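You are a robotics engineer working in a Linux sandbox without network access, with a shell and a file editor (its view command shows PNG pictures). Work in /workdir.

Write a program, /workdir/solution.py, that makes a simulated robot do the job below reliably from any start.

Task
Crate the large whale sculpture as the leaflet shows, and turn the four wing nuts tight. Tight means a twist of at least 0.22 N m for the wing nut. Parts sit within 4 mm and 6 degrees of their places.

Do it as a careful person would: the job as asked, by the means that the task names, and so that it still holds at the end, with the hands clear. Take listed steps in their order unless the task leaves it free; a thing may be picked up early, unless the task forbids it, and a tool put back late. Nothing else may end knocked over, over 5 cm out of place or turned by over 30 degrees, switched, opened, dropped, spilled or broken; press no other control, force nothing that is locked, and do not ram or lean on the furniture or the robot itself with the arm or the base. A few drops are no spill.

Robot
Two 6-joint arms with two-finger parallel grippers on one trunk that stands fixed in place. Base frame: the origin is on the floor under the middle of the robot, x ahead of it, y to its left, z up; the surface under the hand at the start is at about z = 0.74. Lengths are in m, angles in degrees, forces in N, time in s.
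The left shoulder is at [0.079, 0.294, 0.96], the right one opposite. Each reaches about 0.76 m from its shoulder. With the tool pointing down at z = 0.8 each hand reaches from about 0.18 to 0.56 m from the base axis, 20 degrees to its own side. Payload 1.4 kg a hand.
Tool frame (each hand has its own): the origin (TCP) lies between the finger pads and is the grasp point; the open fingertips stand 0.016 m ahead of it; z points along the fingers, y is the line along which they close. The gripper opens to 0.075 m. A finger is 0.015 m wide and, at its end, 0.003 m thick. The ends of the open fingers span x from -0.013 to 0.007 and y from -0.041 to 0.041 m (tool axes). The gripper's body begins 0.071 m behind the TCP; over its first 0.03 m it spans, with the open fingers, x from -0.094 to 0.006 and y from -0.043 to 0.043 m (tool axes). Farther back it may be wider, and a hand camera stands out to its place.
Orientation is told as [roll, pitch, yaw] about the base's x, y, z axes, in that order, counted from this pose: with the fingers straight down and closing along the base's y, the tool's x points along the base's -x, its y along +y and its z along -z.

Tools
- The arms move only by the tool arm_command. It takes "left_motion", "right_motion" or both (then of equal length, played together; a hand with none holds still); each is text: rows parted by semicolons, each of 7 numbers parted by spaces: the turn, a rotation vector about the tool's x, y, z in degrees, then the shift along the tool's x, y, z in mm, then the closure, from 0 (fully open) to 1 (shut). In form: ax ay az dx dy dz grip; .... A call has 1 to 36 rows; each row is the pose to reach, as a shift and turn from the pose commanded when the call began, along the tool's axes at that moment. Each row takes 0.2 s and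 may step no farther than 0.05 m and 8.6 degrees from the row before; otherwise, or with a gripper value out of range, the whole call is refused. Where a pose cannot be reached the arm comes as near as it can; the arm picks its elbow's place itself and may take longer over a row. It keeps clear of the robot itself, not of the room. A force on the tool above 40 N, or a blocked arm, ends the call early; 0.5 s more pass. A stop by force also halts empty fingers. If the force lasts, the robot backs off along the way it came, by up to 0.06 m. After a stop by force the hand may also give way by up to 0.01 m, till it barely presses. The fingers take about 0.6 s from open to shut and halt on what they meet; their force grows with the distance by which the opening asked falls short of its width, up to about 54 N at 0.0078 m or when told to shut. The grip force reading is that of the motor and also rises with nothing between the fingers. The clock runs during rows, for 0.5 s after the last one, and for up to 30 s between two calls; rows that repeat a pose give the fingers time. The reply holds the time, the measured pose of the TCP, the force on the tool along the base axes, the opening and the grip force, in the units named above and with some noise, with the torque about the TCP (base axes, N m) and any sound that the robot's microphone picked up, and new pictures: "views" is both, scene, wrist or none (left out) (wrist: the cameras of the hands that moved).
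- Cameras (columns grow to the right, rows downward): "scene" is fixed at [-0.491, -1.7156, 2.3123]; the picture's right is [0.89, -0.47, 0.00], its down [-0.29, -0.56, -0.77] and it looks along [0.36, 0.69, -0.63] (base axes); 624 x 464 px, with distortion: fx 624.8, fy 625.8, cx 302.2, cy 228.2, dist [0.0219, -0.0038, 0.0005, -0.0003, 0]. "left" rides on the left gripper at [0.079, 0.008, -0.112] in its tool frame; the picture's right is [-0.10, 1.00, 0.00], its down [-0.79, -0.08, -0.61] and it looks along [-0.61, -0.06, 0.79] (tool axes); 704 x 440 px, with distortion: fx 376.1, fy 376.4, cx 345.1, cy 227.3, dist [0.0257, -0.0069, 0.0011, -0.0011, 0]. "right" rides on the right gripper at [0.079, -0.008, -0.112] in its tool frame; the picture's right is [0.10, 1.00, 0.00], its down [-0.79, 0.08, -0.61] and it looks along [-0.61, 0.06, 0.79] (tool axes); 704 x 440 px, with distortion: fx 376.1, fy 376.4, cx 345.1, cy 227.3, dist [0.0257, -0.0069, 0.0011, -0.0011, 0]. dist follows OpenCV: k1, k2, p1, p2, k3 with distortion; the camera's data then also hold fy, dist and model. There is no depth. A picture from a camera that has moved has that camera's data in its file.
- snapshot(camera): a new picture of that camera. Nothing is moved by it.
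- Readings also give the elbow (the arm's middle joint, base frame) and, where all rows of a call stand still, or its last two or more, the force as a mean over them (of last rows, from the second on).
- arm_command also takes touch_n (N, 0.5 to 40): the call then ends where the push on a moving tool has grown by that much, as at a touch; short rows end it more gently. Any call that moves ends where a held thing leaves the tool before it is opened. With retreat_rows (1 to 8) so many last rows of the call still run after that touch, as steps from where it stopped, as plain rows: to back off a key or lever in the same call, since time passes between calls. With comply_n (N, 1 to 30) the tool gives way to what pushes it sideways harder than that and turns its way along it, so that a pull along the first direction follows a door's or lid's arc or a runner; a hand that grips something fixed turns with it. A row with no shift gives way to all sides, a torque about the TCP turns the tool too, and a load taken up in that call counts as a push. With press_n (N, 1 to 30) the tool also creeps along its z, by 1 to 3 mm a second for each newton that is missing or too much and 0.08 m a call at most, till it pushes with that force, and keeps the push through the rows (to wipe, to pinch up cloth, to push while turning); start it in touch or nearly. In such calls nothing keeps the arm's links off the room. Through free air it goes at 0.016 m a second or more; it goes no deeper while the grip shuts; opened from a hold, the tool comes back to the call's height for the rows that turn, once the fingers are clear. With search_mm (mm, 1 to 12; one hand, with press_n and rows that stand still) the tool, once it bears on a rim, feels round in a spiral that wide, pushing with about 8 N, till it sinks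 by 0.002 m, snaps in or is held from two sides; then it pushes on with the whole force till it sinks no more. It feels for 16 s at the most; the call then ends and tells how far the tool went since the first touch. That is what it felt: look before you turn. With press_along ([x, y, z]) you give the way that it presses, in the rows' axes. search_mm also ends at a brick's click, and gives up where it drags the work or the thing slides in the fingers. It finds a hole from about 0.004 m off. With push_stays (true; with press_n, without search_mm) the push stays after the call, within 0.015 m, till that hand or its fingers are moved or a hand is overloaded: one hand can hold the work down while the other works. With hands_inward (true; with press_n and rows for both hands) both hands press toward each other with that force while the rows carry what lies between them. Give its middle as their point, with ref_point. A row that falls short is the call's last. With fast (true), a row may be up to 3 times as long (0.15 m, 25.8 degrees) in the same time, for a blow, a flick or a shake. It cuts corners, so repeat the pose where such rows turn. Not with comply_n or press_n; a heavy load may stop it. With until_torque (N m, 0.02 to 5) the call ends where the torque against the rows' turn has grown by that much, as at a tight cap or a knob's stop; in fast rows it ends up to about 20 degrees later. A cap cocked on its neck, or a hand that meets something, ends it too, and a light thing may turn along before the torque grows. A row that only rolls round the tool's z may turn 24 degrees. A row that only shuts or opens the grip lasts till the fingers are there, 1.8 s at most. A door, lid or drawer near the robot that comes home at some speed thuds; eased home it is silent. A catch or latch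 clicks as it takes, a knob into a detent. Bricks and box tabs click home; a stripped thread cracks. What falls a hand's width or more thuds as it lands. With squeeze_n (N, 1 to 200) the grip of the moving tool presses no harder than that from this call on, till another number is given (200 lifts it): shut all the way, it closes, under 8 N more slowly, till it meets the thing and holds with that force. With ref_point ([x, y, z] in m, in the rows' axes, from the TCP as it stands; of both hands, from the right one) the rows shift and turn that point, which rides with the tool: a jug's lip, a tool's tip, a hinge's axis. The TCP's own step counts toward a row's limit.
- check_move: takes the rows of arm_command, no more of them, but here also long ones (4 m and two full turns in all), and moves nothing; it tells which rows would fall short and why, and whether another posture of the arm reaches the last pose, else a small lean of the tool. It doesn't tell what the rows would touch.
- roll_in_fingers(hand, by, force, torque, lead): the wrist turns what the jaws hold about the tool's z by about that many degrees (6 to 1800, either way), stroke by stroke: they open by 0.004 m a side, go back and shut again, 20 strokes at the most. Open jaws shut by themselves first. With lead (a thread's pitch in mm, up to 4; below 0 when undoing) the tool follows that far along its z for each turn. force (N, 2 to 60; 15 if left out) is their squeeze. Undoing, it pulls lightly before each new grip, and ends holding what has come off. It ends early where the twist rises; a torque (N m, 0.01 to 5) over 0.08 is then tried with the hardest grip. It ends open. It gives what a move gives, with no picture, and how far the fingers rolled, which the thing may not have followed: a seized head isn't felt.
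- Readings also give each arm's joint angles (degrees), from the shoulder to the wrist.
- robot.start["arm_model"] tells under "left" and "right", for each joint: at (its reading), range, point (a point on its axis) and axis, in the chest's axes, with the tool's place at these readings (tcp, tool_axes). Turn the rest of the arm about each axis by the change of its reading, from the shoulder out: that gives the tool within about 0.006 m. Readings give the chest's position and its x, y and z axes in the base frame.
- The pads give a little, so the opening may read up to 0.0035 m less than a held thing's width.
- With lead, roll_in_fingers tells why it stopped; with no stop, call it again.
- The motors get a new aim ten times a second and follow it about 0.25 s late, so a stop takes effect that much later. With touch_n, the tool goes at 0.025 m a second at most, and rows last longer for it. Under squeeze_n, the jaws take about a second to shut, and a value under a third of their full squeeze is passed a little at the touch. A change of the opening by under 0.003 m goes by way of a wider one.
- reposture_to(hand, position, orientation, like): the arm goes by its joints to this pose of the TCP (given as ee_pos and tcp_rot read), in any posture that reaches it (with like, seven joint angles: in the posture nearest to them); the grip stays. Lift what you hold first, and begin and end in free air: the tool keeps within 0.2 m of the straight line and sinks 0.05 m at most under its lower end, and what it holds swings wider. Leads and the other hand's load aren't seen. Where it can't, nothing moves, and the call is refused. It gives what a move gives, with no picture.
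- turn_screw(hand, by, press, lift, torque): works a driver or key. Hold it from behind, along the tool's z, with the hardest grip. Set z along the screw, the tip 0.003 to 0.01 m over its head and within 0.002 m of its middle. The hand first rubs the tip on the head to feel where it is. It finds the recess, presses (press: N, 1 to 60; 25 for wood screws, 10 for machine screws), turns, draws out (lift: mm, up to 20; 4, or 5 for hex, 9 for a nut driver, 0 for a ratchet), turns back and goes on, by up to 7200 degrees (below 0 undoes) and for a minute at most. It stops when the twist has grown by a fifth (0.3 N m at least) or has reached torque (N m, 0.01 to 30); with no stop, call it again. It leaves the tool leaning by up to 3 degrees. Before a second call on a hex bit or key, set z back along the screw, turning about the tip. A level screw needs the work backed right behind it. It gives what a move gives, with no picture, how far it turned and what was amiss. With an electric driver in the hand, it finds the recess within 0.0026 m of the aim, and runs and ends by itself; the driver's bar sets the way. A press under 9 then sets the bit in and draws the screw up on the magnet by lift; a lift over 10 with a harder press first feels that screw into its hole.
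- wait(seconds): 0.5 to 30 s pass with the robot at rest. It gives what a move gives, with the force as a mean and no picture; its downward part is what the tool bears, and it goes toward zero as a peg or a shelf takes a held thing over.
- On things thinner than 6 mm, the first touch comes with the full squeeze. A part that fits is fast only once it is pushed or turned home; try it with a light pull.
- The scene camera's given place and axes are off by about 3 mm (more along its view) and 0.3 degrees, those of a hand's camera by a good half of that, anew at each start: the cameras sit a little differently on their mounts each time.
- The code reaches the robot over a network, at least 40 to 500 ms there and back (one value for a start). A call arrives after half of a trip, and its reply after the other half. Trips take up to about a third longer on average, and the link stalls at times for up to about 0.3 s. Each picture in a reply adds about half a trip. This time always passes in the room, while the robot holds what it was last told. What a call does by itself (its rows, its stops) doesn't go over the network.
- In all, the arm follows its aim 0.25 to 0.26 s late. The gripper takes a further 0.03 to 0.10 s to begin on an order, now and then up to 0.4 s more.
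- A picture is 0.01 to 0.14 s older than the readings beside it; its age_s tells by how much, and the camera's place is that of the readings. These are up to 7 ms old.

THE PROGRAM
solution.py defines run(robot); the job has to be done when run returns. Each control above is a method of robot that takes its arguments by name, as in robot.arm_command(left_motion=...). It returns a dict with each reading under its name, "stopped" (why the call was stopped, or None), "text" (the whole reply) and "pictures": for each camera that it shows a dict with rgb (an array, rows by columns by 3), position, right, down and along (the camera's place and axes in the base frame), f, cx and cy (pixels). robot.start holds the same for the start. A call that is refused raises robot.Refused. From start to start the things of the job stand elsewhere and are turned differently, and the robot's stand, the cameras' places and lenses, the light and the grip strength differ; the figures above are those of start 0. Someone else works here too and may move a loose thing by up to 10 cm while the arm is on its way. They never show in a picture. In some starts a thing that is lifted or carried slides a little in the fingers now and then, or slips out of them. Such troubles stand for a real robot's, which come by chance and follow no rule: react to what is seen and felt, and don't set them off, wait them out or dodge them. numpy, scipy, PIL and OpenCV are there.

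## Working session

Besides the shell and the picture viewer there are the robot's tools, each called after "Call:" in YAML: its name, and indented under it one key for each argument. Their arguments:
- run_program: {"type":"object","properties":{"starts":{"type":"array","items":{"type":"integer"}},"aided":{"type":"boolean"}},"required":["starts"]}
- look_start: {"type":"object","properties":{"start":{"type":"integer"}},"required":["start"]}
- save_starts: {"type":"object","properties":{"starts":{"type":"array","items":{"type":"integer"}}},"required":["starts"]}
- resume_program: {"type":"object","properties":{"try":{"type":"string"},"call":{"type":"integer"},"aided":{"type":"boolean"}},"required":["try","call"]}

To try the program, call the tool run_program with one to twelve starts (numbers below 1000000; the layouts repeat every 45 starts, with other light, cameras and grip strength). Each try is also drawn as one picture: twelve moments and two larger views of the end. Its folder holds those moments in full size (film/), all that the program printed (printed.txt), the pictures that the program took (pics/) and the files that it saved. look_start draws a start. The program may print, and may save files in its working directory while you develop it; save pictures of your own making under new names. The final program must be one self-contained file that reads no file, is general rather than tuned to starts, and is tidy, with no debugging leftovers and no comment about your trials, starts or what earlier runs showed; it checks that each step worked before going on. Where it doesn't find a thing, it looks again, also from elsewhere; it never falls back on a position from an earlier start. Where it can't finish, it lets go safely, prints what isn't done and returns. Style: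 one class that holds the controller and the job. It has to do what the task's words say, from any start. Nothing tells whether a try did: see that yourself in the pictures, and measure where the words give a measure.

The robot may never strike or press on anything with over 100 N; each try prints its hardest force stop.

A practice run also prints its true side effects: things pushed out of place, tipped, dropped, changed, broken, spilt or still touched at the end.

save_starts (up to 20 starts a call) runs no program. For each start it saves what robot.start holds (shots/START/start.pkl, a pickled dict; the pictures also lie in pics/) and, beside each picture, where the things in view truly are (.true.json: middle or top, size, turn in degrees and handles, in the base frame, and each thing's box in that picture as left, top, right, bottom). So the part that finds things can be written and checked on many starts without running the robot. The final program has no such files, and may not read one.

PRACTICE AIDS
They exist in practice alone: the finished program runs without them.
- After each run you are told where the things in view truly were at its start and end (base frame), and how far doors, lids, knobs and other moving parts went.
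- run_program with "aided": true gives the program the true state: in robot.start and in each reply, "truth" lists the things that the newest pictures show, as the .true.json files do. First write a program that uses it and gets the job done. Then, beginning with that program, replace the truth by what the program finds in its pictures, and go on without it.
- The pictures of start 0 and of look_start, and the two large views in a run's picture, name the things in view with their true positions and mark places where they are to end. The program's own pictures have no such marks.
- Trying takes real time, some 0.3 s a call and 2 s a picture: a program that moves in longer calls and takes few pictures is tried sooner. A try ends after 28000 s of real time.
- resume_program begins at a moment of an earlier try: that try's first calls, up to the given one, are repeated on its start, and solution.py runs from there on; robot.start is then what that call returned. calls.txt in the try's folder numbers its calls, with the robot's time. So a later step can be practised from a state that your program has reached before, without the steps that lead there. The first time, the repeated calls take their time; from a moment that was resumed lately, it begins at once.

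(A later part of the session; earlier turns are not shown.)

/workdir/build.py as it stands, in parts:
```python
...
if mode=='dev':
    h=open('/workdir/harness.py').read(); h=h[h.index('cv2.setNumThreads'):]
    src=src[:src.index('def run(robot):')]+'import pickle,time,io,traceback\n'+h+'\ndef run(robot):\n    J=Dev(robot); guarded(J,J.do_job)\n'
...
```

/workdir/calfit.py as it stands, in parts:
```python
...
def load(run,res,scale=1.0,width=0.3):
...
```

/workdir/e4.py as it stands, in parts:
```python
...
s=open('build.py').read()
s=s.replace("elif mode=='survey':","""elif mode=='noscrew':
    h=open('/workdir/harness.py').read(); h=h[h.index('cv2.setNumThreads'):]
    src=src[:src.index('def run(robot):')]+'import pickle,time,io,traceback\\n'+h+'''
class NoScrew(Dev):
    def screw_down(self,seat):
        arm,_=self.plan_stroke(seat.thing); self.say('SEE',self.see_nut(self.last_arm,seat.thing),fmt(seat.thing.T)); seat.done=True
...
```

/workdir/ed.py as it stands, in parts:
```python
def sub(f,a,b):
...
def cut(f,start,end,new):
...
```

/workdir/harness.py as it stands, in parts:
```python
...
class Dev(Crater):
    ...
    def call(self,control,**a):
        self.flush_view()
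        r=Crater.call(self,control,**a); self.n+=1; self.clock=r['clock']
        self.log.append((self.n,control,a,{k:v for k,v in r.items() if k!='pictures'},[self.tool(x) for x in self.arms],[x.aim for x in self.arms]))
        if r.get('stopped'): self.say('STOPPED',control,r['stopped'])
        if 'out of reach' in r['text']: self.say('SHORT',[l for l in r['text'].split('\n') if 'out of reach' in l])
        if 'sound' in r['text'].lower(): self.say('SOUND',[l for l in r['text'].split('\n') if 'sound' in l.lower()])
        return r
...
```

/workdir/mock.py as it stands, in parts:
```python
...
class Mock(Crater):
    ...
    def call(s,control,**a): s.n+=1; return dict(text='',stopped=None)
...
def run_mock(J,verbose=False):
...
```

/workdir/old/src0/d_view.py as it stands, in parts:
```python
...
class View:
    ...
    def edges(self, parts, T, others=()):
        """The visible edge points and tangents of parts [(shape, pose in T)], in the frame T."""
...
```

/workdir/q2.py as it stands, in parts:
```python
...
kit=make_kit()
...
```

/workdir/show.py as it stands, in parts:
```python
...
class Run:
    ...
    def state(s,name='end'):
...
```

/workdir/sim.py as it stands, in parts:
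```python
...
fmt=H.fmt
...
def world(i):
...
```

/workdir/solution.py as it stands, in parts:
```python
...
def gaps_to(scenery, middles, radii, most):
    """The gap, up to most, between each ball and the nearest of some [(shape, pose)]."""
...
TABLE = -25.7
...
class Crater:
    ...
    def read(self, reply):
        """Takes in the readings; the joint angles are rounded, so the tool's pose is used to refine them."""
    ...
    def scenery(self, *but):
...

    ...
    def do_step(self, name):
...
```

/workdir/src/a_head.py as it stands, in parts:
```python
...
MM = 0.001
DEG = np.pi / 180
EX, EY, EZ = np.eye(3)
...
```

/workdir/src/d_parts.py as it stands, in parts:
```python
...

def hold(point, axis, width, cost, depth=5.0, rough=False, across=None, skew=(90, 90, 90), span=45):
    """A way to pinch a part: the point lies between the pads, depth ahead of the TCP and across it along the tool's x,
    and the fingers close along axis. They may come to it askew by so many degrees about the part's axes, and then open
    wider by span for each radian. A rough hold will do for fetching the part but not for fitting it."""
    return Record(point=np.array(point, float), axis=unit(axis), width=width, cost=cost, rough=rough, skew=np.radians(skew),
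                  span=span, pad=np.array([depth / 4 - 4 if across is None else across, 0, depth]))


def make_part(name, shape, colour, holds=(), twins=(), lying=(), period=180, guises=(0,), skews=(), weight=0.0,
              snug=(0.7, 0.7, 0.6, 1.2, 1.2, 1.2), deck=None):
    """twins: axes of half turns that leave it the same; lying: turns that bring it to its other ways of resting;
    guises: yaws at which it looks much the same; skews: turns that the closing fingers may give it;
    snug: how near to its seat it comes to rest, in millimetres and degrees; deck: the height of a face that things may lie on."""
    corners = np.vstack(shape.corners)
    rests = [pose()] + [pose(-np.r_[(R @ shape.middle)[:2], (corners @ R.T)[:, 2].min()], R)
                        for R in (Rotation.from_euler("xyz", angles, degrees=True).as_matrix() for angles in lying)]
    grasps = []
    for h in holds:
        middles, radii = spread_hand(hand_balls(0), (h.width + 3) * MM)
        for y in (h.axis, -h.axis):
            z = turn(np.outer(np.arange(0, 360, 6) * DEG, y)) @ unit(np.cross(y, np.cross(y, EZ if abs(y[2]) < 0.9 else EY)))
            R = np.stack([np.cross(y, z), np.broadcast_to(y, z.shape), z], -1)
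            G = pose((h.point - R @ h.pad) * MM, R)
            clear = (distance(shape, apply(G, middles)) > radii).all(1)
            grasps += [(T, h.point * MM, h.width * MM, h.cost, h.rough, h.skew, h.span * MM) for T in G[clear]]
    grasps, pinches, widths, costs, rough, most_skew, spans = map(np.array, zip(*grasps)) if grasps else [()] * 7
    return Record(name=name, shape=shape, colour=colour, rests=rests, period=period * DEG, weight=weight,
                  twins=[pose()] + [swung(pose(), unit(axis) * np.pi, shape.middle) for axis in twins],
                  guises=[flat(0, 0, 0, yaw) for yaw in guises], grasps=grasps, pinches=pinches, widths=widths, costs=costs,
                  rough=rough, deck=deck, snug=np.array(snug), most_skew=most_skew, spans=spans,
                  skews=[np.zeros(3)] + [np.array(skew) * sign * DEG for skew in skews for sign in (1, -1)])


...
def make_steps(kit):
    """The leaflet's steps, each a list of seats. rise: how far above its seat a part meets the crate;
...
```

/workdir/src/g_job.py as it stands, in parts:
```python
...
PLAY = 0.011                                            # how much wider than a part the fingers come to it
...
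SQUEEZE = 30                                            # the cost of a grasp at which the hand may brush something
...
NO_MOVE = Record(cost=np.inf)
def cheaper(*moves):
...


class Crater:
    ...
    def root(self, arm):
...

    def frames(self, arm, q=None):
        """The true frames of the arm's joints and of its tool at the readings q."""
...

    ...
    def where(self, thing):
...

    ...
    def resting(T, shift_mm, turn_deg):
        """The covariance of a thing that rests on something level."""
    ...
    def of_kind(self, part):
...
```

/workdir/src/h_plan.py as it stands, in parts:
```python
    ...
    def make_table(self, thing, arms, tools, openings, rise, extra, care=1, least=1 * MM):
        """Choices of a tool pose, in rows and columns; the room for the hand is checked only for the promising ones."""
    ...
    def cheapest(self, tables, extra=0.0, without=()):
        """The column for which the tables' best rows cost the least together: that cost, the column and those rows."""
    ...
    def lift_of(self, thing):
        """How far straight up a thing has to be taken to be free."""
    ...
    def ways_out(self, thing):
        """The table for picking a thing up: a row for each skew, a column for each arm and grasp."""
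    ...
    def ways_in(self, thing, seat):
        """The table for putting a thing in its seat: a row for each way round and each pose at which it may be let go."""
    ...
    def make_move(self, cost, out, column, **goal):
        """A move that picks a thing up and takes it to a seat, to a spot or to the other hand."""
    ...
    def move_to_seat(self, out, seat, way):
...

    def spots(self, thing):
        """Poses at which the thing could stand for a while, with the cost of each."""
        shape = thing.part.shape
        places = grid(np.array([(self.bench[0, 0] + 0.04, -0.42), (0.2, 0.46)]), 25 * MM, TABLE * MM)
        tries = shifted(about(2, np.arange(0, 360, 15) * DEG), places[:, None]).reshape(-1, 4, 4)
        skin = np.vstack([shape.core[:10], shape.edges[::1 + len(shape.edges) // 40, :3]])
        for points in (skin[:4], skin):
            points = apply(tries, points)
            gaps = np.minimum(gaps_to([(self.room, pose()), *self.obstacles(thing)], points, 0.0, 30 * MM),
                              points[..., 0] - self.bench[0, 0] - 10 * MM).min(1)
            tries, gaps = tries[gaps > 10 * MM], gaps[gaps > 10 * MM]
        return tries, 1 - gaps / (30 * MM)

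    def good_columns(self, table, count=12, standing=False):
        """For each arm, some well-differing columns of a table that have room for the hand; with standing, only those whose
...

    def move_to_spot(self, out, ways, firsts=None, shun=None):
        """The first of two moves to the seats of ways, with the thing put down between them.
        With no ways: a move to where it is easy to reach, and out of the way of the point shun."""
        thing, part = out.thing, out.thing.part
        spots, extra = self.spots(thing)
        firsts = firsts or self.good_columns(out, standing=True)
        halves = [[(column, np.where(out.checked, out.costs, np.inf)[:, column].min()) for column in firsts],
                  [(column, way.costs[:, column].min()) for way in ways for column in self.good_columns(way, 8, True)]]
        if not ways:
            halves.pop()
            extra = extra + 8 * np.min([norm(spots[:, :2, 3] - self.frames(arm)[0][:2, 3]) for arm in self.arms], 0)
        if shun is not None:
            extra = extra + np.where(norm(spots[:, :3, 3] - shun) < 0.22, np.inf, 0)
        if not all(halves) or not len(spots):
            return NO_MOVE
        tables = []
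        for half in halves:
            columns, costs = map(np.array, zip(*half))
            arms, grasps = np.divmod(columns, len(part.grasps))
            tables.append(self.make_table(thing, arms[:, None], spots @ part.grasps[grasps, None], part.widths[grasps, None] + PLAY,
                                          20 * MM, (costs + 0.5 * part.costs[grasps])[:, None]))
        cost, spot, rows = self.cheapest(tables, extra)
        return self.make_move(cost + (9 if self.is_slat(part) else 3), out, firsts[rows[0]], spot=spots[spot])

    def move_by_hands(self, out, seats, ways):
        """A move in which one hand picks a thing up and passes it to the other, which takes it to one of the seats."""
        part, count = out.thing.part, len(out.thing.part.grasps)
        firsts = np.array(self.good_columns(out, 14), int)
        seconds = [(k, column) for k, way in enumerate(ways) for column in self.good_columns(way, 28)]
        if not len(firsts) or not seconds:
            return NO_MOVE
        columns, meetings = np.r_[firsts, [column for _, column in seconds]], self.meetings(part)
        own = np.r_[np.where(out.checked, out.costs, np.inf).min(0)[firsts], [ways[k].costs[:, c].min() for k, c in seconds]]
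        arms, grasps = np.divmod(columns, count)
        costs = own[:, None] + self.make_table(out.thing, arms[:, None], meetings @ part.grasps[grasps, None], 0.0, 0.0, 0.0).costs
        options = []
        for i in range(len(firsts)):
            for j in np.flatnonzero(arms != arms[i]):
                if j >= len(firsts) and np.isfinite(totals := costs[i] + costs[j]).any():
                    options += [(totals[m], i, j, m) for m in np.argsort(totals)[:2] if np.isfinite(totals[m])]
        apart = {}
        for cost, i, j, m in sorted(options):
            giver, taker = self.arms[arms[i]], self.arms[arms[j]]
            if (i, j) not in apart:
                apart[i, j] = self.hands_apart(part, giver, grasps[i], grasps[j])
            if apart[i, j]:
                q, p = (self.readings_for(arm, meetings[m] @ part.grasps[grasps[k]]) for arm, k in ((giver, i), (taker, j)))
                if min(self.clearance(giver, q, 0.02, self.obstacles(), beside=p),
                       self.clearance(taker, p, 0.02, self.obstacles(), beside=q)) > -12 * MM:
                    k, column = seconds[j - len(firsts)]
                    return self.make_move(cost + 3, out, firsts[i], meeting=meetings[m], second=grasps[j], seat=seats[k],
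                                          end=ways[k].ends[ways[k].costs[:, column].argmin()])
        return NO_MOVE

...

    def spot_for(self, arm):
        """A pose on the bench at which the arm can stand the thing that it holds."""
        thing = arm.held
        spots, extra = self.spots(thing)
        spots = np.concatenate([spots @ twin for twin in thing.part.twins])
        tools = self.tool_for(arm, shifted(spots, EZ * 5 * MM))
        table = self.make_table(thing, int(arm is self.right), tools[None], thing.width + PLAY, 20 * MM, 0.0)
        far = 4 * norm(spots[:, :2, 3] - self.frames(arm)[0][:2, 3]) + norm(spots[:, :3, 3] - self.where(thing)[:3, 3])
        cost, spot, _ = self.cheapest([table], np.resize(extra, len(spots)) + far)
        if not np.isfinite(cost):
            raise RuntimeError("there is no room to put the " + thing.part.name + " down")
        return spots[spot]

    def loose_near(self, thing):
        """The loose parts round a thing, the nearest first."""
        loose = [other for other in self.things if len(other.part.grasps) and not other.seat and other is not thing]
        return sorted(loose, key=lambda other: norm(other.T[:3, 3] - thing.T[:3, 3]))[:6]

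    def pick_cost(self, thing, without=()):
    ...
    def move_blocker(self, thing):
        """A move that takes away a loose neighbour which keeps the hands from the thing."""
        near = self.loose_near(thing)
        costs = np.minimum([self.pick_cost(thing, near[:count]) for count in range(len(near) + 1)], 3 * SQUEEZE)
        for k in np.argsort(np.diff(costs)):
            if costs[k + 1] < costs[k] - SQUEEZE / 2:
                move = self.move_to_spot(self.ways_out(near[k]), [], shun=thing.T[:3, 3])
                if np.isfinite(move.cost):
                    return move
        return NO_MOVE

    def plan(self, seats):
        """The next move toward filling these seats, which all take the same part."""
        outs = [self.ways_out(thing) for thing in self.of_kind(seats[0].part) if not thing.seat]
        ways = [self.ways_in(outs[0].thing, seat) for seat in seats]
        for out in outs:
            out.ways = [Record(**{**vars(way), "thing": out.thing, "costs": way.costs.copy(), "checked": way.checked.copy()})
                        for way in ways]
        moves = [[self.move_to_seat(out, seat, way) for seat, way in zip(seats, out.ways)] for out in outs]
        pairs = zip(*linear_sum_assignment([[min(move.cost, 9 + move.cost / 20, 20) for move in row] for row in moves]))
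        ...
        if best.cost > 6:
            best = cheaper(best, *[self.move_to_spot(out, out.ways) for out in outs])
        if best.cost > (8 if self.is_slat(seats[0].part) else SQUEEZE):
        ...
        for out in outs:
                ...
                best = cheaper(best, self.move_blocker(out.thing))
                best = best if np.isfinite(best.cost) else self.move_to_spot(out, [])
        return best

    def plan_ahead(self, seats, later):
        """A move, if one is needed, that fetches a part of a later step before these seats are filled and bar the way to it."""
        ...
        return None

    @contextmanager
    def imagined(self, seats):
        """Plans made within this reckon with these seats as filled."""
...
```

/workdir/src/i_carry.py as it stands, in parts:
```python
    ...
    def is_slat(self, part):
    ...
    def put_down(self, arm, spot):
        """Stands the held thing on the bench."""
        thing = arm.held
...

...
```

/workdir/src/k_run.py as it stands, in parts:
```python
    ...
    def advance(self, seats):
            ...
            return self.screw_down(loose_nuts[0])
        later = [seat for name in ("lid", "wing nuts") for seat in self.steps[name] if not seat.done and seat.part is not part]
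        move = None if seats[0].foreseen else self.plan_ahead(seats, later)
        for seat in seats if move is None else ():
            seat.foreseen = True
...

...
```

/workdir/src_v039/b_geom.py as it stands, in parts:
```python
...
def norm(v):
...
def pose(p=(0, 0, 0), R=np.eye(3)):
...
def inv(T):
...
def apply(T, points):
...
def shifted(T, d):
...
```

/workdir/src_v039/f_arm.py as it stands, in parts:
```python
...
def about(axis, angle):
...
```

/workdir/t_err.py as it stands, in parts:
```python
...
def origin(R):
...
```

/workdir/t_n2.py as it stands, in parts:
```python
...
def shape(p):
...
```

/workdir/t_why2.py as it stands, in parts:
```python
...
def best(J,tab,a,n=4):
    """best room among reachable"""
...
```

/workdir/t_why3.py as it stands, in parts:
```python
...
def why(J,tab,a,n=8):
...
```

```bash
cd /workdir && cat > q.py <<'E'
from mock import *
from t_why3 import why
J=Run('036_start90',sim.KIT).state('survey'); J.steps=make_steps(J.kit)
L=pickle.load(open('tmp/lying.pkl','rb'))
p=J.of_kind(J.kit.post)[-1]; p.T=L; p.lost=False
ok,M,o=run_mock(J,True); print(ok,*o)
out=M.ways_out(p); print('lift',M.lift_of(p), M.cheapest([out]))
for a in (0,1): why(M,out,a,6)
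print(M.good_columns(out,standing=True), M.good_columns(out))
seat=[s for s in M.steps['posts'] if not s.done][0]
way=M.ways_in(p,seat); print(M.move_to_seat(out,seat,way).cost, M.move_to_spot(out,[way]).cost, M.move_by_hands(out,[seat],[way]).cost, M.move_blocker(p).cost)
for t in M.loose_near(p): print(t.part.name,fmt(t.T))
print([M.pick_cost(p,M.loose_near(p)[:k]) for k in range(4)], M.pick_cost(p,[t for t in M.things if t.seat]))
print(apply(inv(M.root(M.right)),apply(p.T,p.part.shape.middle)))
E
python q.py 2>&1 | tail -60
```

```text
False 
   cr:l0/0:1.1 
   cr:r6/6:1.2 
   wh:l6s12/6:2.4 
   po:r30/30:1.0 
   po:r18/18:0.1 
   po:r0/0:0.4 !!(no hand can bring a post to its place@advance)
lift 0.02 (inf, 0, [0])
left feasible 1735 of 18512
  tilt 15 row 10 pinch [ 0.  0. 83.] w 28 z [-0.17 -0.19 -0.97] y [ 0.56 -0.83  0.06] room 9 j3 gaps none/base/rest [-6. -6. -6.] cost inf
  tilt 25 row 8 pinch [ 0.  0. 65.] w 28 z [-0.39 -0.18 -0.9 ] y [ 0.33 -0.94  0.04] room 4 j3 gaps none/base/rest [-2. -3. -9.] cost inf
  tilt 7 row 6 pinch [0. 0. 7.] w 28 z [-0.12 -0.02 -0.99] y [-0.02  1.   -0.02] room 11 j3 gaps none/base/rest [-5. -5. -9.] cost inf
  tilt 15 row 10 pinch [ 0.  0. 88.] w 28 z [-0.17 -0.19 -0.97] y [ 0.56 -0.83  0.06] room 6 j3 gaps none/base/rest [ -1.  -1. -10.] cost inf
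  tilt 19 row 8 pinch [ 0.  0. 65.] w 28 z [-0.3  -0.15 -0.94] y [ 0.33 -0.94  0.04] room 7 j3 gaps none/base/rest [-10. -10. -10.] cost inf
  tilt 31 row 8 pinch [ 0.   0.  47.5] w 28 z [-0.48 -0.21 -0.85] y [ 0.33 -0.94  0.04] room 12 j3 gaps none/base/rest [-11. -11. -11.] cost inf
right feasible 3113 of 18512
  tilt 32 row 7 pinch [ 0.  0. 30.] w 28 z [-0.33  0.42 -0.85] y [0.73 0.69 0.06] room 26 j3 gaps none/base/rest [-3. -3. -3.] cost inf
  tilt 44 row 7 pinch [ 0.  0. 30.] w 28 z [-0.45  0.53 -0.72] y [0.73 0.69 0.06] room 34 j3 gaps none/base/rest [-4. -4. -4.] cost inf
  tilt 27 row 9 pinch [ 0.   0.  47.5] w 28 z [-0.16  0.43 -0.89] y [0.88 0.47 0.07] room 18 j3 gaps none/base/rest [-4. -4. -4.] cost inf
  tilt 38 row 7 pinch [ 0.  0. 30.] w 28 z [-0.39  0.48 -0.79] y [0.73 0.69 0.06] room 30 j3 gaps none/base/rest [-3. -3. -4.] cost inf
  tilt 26 row 7 pinch [ 0.  0. 30.] w 28 z [-0.26  0.35 -0.9 ] y [0.73 0.69 0.06] room 22 j3 gaps none/base/rest [-4. -4. -4.] cost inf
  tilt 33 row 9 pinch [ 0.   0.  47.5] w 28 z [-0.2   0.51 -0.84] y [0.88 0.47 0.07] room 22 j3 gaps none/base/rest [-2. -2. -4.] cost inf
[] []
inf inf inf inf
nut (-122.9 -85.2 -25.8|-0.0 -0.0 112.4)
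nut (-176.8 73.1 -25.5|-0.1 -0.1 143.5)
long slat (-75.1 200.7 -20.3|0.3 0.0 177.4)
nut (139.3 -284.5 -25.8|-0.1 0.1 73.9)
long slat (-73.5 234.6 -20.5|0.3 0.0 177.4)
long slat (-72.0 268.6 -20.7|0.3 0.0 177.4)
[inf, inf, inf, inf] 40.48698919305799
[ 0.2  -0.19  0.75]
```

```bash
cd /workdir && for r in runs/039_* runs/034_*; do echo $r $(tail -1 $r/trace.txt); done; cat ed.py; cat t_sum.py
```

```text
runs/039_start102 [616 1259] end cpu 165 wall 2755
runs/039_start103 [548 1144] end cpu 147 wall 2437
runs/039_start104 [571 1233] end cpu 147 wall 2666
runs/039_start105 [155 323] end cpu 44 wall 841
runs/039_start106 [90 201] end cpu 37 wall 476
runs/039_start107 [582 1376] end cpu 244 wall 2795
runs/039_start108 [551 1128] end cpu 166 wall 2454
runs/039_start109 [542 1110] end cpu 137 wall 2424
runs/039_start110 [515 1108] end cpu 137 wall 2451
runs/039_start111 [71 176] end cpu 51 wall 420
runs/039_start112 [551 1275] end cpu 164 wall 2474
runs/039_start113 [607 1298] end cpu 153 wall 2760
runs/034_start45 [244 692] end cpu 177 wall 808
runs/034_start46 [247 499] end cpu 54 wall 605
runs/034_start47 [1271 2357] end cpu 127 wall 5190
runs/034_start48 [1434 2619] end cpu 134 wall 6136
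runs/034_start49 [331 767] end cpu 123 wall 864
runs/034_start50 [896 1821] end cpu 140 wall 3627
runs/034_start52 [476 918] end cpu 100 wall 1060
runs/034_start54 [217 442] end cpu 62 wall 566
runs/034_start56 [1036 2198] end cpu 116 wall 4445
runs/034_start59 [796 1523] end cpu 141 wall 2898
runs/034_start60 [1323 2454] end cpu 137 wall 5245
runs/034_start66 [1073 2088] end cpu 155 wall 4426
def sub(f,a,b):
    f=f if '/' in f or f.endswith('.py') else __import__('glob').glob('/workdir/src/%s*'%f)[0]
    s=open(f).read(); assert s.count(a)==1,(f,a[:80],s.count(a)); open(f,'w').write(s.replace(a,b))
def cut(f,start,end,new):
    f=f if '/' in f or f.endswith('.py') else __import__('glob').glob('/workdir/src/%s*'%f)[0]
    s=open(f).read(); assert s.count(start)==1,(start,s.count(start)); i=s.index(start); j=s.index(end,i+len(start)) if end else len(s); open(f,'w').write(s[:i]+new+s[j:])
import sys,re,glob
for d in sorted(glob.glob('runs/%s_start*'%sys.argv[1])):
    out=[];cur=None
    for l in open(d+'/trace.txt'):
        w=l.split()
        if len(w)<3 or l[0]!='[': continue
        if w[2]=='MOVE':
            m=re.search(r'MOVE (\w+).*?\) (\S+) pinch',l); cur=[m[1][:2],m[2].split(':')[0],0,0,'',0]; out.append(cur)
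        elif cur is None: continue
        elif w[2]=='dip': cur[2]+=1
        elif w[2]=='peck': cur[2]+=1
        elif w[2]=='left': cur[3]+=1
        elif w[2]=='stroke': cur[5]+=1
        elif w[2]=='TROUBLE': cur[4]+='!'
    print(d[-8:],' '.join('%s:%s#%d%s%s%s'%(c[0],c[1],c[2]-(c[0] in('po','li','nu') and c[2]>0),'?'*(c[3]-1),'(%d)'%c[5] if c[5] else '',c[4]) for c in out))
```

```bash
cd /workdir && cat > e1.py <<'E'
from ed import *
sub('d_','''    corners = np.vstack(shape.corners)
    rests = [pose()] + [pose(-np.r_[(R @ shape.middle)[:2], (corners @ R.T)[:, 2].min()], R)
                        for R in (Rotation.from_euler("xyz", angles, degrees=True).as_matrix() for angles in lying)]
''','''    rests = [pose()] + [grounded(shape, Rotation.from_euler("xyz", angles, degrees=True).as_matrix()) for angles in lying]
''')
sub('d_','''def hold(point, axis''','''def grounded(shape, R):
    """The pose with the turn R in which a shape lies on the origin."""
    return pose(-np.r_[(R @ shape.middle)[:2], (np.vstack(shape.corners) @ R.T)[:, 2].min()], R)


def hold(point, axis''')
sub('h_','''    def spots(self, thing):
        """Poses at which the thing could stand for a while, with the cost of each."""
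''','''    def spots(self, thing, rest):
        """Poses at which the thing could stay for a while in this way of resting, with the cost of each."""
''')
sub('h_','''tries = shifted(about(2, np.arange(0, 360, 15) * DEG), places[:, None])''','''tries = shifted(about(2, np.arange(0, 360, 15) * DEG) @ rest, places[:, None])''')
cut('h_','    def move_to_spot(','    def move_by_hands(','''    def move_to_spot(self, out, ways, firsts):
        """The first of two moves to the seats of ways: the thing is picked up by one of the columns firsts and stood on the bench."""
        thing, part = out.thing, out.thing.part
        spots, extra = self.spots(thing, pose())
        halves = [[(column, np.where(out.checked, out.costs, np.inf)[:, column].min()) for column in firsts],
                  [(column, way.costs[:, column].min()) for way in ways for column in self.good_columns(way, 8, True)]]
        if not all(halves) or not len(spots):
            return NO_MOVE
        tables = []
        for half in halves:
            columns, costs = map(np.array, zip(*half))
            arms, grasps = np.divmod(columns, len(part.grasps))
            tables.append(self.make_table(thing, arms[:, None], spots @ part.grasps[grasps, None], part.widths[grasps, None] + PLAY,
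                                          20 * MM, (costs + 0.5 * part.costs[grasps])[:, None]))
        cost, spot, rows = self.cheapest(tables, extra)
        return self.make_move(cost + (9 if self.is_slat(part) else 3), out, firsts[rows[0]], spot=spots[spot])

    def handy_spot(self, thing, arm, held, width, rest, shun=EZ):
        """The cost and the pose of the best open spot, near a shoulder and away from the point shun, at which an arm can leave
        a thing in this way of resting. held is the thing's pose in the tool's frame."""
        spots, extra = self.spots(thing, rest)
        if not len(spots):
            return np.inf, None
        far = np.min([norm(spots[:, :2, 3] - self.frames(each)[0][:2, 3]) for each in self.arms], 0)
        extra = 2 * extra + 12 * np.abs(far - 0.33) + np.where(norm(spots[:, :3, 3] - shun) < 0.22, np.inf, 0)
        table = self.make_table(thing, int(arm is self.right), spots[None] @ inv(held), width + PLAY, 20 * MM, 0.0)
        cost, spot, _ = self.cheapest([table], extra)
        return cost, spots[spot]

    def move_aside(self, thing, shun=EZ):
        """A move that takes a thing, turned as it comes up, to where it is easy to reach, and out of the way of the point shun."""
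        out, part, moves = self.ways_out(thing), thing.part, [NO_MOVE]
        for column in self.good_columns(out, 3):
            move = self.make_move(np.where(out.checked, out.costs, np.inf)[:, column].min(), out, column)
            held = inv(part.grasps[move.grasp])
            rest = grounded(part.shape, (thing.T @ move.reach @ held)[:3, :3])
            cost, move.spot = self.handy_spot(thing, move.arm, held, part.widths[move.grasp], rest, shun)
            move.cost += cost + 6
            moves.append(move)
        return cheaper(*moves)

''')
cut('h_','    def spot_for(','    def loose_near(','''    def spot_for(self, arm):
        """A pose on the bench at which the arm can leave the thing that it holds, standing if that can be."""
        thing = arm.held
        for rest in [*thing.part.twins, grounded(thing.part.shape, self.where(thing)[:3, :3])]:
            cost, spot = self.handy_spot(thing, arm, thing.T, thing.width, rest)
            if np.isfinite(cost):
                return spot
        raise RuntimeError("there is no room to put the " + thing.part.name + " down")

''')
sub('h_','move = self.move_to_spot(self.ways_out(near[k]), [], shun=thing.T[:3, 3])','move = self.move_aside(near[k], thing.T[:3, 3])')
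sub('h_','[self.move_to_spot(out, out.ways) for out in outs]','[self.move_to_spot(out, out.ways, self.good_columns(out, standing=True)) for out in outs]')
sub('h_','best = best if np.isfinite(best.cost) else self.move_to_spot(out, [])','best = best if np.isfinite(best.cost) else self.move_aside(out.thing)')
cut('h_','    def plan_ahead(','    @contextmanager','''    def plan_ahead(self, seats):
        """A move, if one is needed, that fetches a part before these seats are filled and bar the way to it."""
        empty = [seat for step in self.steps.values() for seat in step if not seat.thing]
        for thing in [thing for thing in self.things if len(thing.part.grasps) and not thing.seat and not thing.lost]:
            near = self.loose_near(thing)
            with self.imagined(seats):
                cost_then = self.pick_cost(thing, near)
            if cost_then > SQUEEZE and self.pick_cost(thing, near) < cost_then - 1:
                out, own = self.ways_out(thing), [seat.part is thing.part for seat in empty].index(True)
                move = self.move_blocker(thing) if self.cheapest([out])[0] > SQUEEZE else NO_MOVE
                if move is NO_MOVE:
                    firsts = self.good_columns(out, standing=True)
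                    with self.imagined(empty[:own]):
                        move = self.move_to_spot(out, [self.ways_in(thing, empty[own])], firsts)
                move = move if np.isfinite(move.cost) else self.move_aside(thing)
                if np.isfinite(move.cost):
                    return move
        return None

''')
sub('k_','''        later = [seat for name in ("lid", "wing nuts") for seat in self.steps[name] if not seat.done and seat.part is not part]
        move = None if seats[0].foreseen else self.plan_ahead(seats, later)
''','''        move = None if seats[0].foreseen else self.plan_ahead(seats)
''')
sub('i_','''        """Stands the held thing on the bench."""''','''        """Leaves the held thing on the bench."""''')
sub('harness.py','''        r=Crater.call(self,control,**a); self.n+=1''','''        if time.time()-self.t0>WALL: raise ValueError('wall limit')
        r=Crater.call(self,control,**a); self.n+=1''')
sub('harness.py','''SKIP=(''','''WALL=85*60
SKIP=(''')
E
python e1.py && cat > q.py <<'E'
from mock import *
from t_why3 import why
J=Run('036_start90',sim.KIT).state('survey'); J.steps=make_steps(J.kit)
L=pickle.load(open('tmp/lying.pkl','rb'))
p=J.of_kind(J.kit.post)[-1]; p.T=L; p.lost=False
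t=time.time(); ok,M,o=run_mock(J,False); print(ok,*o,time.time()-t)
E
python q.py 2>&1 | tail; python mock.py "['039_start106',12]"; cat q2.py | head -40
```

```text
True po:r27s24* HIT-2thing@pick lo:l0/0 nohelp sh:l30/30v75 nohelp tamp-r lo:l0/0 nohelp sh:l30/30v31 nohelp 58.90870523452759
039_start106 OK 36s 726 wh:l46R><46,37/61 HIT-17arm@hand_over lo:r48><75,53/78v78L tamp-r
12 OK 38s 675 wh:r46R* HIT-3thing@pick lo:r42/42v75L tamp-r
from show import *
kit=make_kit()
def stable(P,com):
    h=ConvexHull(P); E=h.equations; res={}
    rng=np.random.default_rng(0)
    for d in unit(rng.standard_normal((600,3))):
        for step in (0.2,0.1,0.05,0.02,0.01,0.004):
            for _ in range(25):
                c=unit(d+step*rng.standard_normal((30,3))); c[0]=d
                d=c[((P-com)@c.T).max(0).argmin()]
        k=tuple((d*6).round()); res.setdefault(k,[]).append(d)
    for k,v in sorted(res.items(),key=lambda kv:-len(kv[1])):
        d=unit(np.mean(v,0)); ax=np.cross(d,-EZ); ang=np.arccos(-d[2]); print(len(v),d,(unit(ax+1e-9)*ang/DEG).round(),'h %.1f'%(((P-com)@d).max()/MM))
R=Run('039_start112'); J=R.state()
views=[R.view(n) for n in (506,516,520,530)]
cam=views[1].T; print(fmt(cam))
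nut=R.kit.nut; rng=np.random.default_rng(0)
ray=cam[:3,:3]@unit([*((np.array([344.,78])-views[1].c)/views[1].f),1]); p=cam[:3,3]+ray*((TABLE+8)*MM-cam[2,3])/ray[2]; print(p/MM)
Rs=Rotation.random(60000,random_state=1).as_matrix(); T=pose(p+rng.standard_normal((60000,3))*(2e-3,2e-3,0)-Rs@(0,0,0.009),Rs)
sc=J.support(views[1:3],nut.shape,T,2)
for k in np.argsort(-sc)[:8]:
    S=climb(lambda t,b:J.support(views[1:3],nut.shape,t,b),T[k],spread(1.5,8),(2,1))[0]
    F=[fit_shape([v],nut.shape,S,spread(2,5),(),(3,2,2)) for v in views[1:3]]
    print(fmt(F[0].T),-F[0].T[2,:3],['%.2f/%.0f'%(f.share,f.seen) for f in F])
```

```bash
cd /workdir && cat > drop.py <<'E'
# kinematic test of recovery from a dropped part
from mock import *
import io,contextlib
def setup(seed,name):
    rng=np.random.default_rng(seed); lay=int(rng.choice([i for i in range(1,45) if i!=32])); J=sim.world(lay)
    for step,seats in J.steps.items():
        order=rng.permutation(len(seats)) if 'slats' not in step else np.r_[rng.permutation(2),2+rng.permutation(2)]
        stop=rng.integers(len(seats)) if step==name else 99
        for n,k in enumerate(order):
            s=seats[k]; loose=[t for t in J.of_kind(s.part) if not t.seat]; t=loose[rng.integers(len(loose))]
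            if n==stop:
                for _ in range(500):
                    u=rng.uniform(0,1); p=t.T[:3,3]*(1-u)+s.T[:3,3]*u+rng.standard_normal(3)*0.025
                    r=rng.integers(len(t.part.rests)); rest=t.part.rests[r]
                    if t.part.name in('post','long slat','short slat') and r==0: continue
                    for level in (TABLE*MM,0.0):
                        T=shifted(about(2,rng.uniform(0,7))@rest,(p[0],p[1],level+0.0005))
                        pts=apply(T,np.vstack([t.part.shape.edges[::2,:3],t.part.shape.core]))
                        if level==0 and not (abs(p[0])<0.075 and abs(p[1])<0.13 and name in('cradles','whale','posts')): continue
                        if gaps_to(J.scenery(t)+[(J.room,pose())],pts,0.0,0.005).min()>0 and pts[:,0].min()>-0.215 and not(level<0 and abs(p[0])<0.084 and abs(p[1])<0.139):
                            t.T=T
                            for x in seats: x.foreseen=True
                            return J,lay,t,r,s
                return None
            s.thing=t; t.seat=s; t.T=s.T; s.done=True
def trial(seed,name,verbose=False):
    S=setup(seed,name)
    if S is None: return None
    J,lay,t,r,s=S; M=Mock(J,verbose); T0=t.T
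    for x in M.steps[name]:
        if not x.done and x is not s:
            x.done=True; o=[y for y in M.of_kind(x.part) if not y.seat and y is not t][0]; o.part=Record(**{**vars(o.part),'grasps':()}) if False else o.part; o.seat=x
    if t.part.name.endswith('slat'):
        for o in M.of_kind(t.part):
            if o is not t and not o.seat: o.seat=s
    M.screw_down=lambda seat:setattr(seat,'done',True)
    f=io.StringIO(); ok=True
    with contextlib.redirect_stdout(f):
        try: M.do_step(name)
        except (RuntimeError,LookupError) as e: ok=False
        except Exception: ok=False; M.out.append(traceback.format_exc())
    return ok,lay,r,T0,M
if __name__=='__main__':
    for seed in eval(sys.argv[1]):
        for name in (sys.argv[2].split(',') if len(sys.argv)>2 else ['cradles','whale','posts','lower slats','upper slats','lid','wing nuts']):
            t=time.time(); R=trial(seed,name)
            if R: ok,lay,r,T,M=R; print('OK  ' if ok else 'FAIL',seed,name,'lay',lay,'rest',r,(T[:3,3]/MM).round(),'%.0fs'%(time.time()-t),*M.out,flush=True)
E
timeout 200 python drop.py "[0]"; python build.py dev; python -c "import ast;ast.parse(open('solution.py').read())"
```

```text
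OK   0 cradles lay 38 rest 2 [  -8. -204.    4.] 1s cr:r32s12/60:4.4
OK   0 whale lay 38 rest 0 [179. 183. -25.] 1s wh:r48/48:0.7
OK   0 posts lay 38 rest 1 [-37. 125.  14.] 2s po:r60*:5.0 po:r36/36:0.2
OK   0 lower slats lay 38 rest 1 [-38. 400. -21.] 3s sh:l12R><47,37/30:6.1
OK   0 upper slats lay 38 rest 1 [-73. 343. -21.] 2s sh:l0R><42,48/12:5.3
OK   0 lid lay 38 rest 0 [  -9. -305.  -25.] 1s li:r6/6:0.0
OK   0 wing nuts lay 38 rest 2 [-146. -207.  -17.] 2s nu:l66s15R><43,54/42:42.6 HIT-13arm@let_go.back_off
```

```bash
cd /workdir && cp -r src src_v040 && (nice -n 19 python drop.py "range(1,41)" > tmp/drop.txt 2>&1 &) ; sleep 1; echo started
```

```text
started
```

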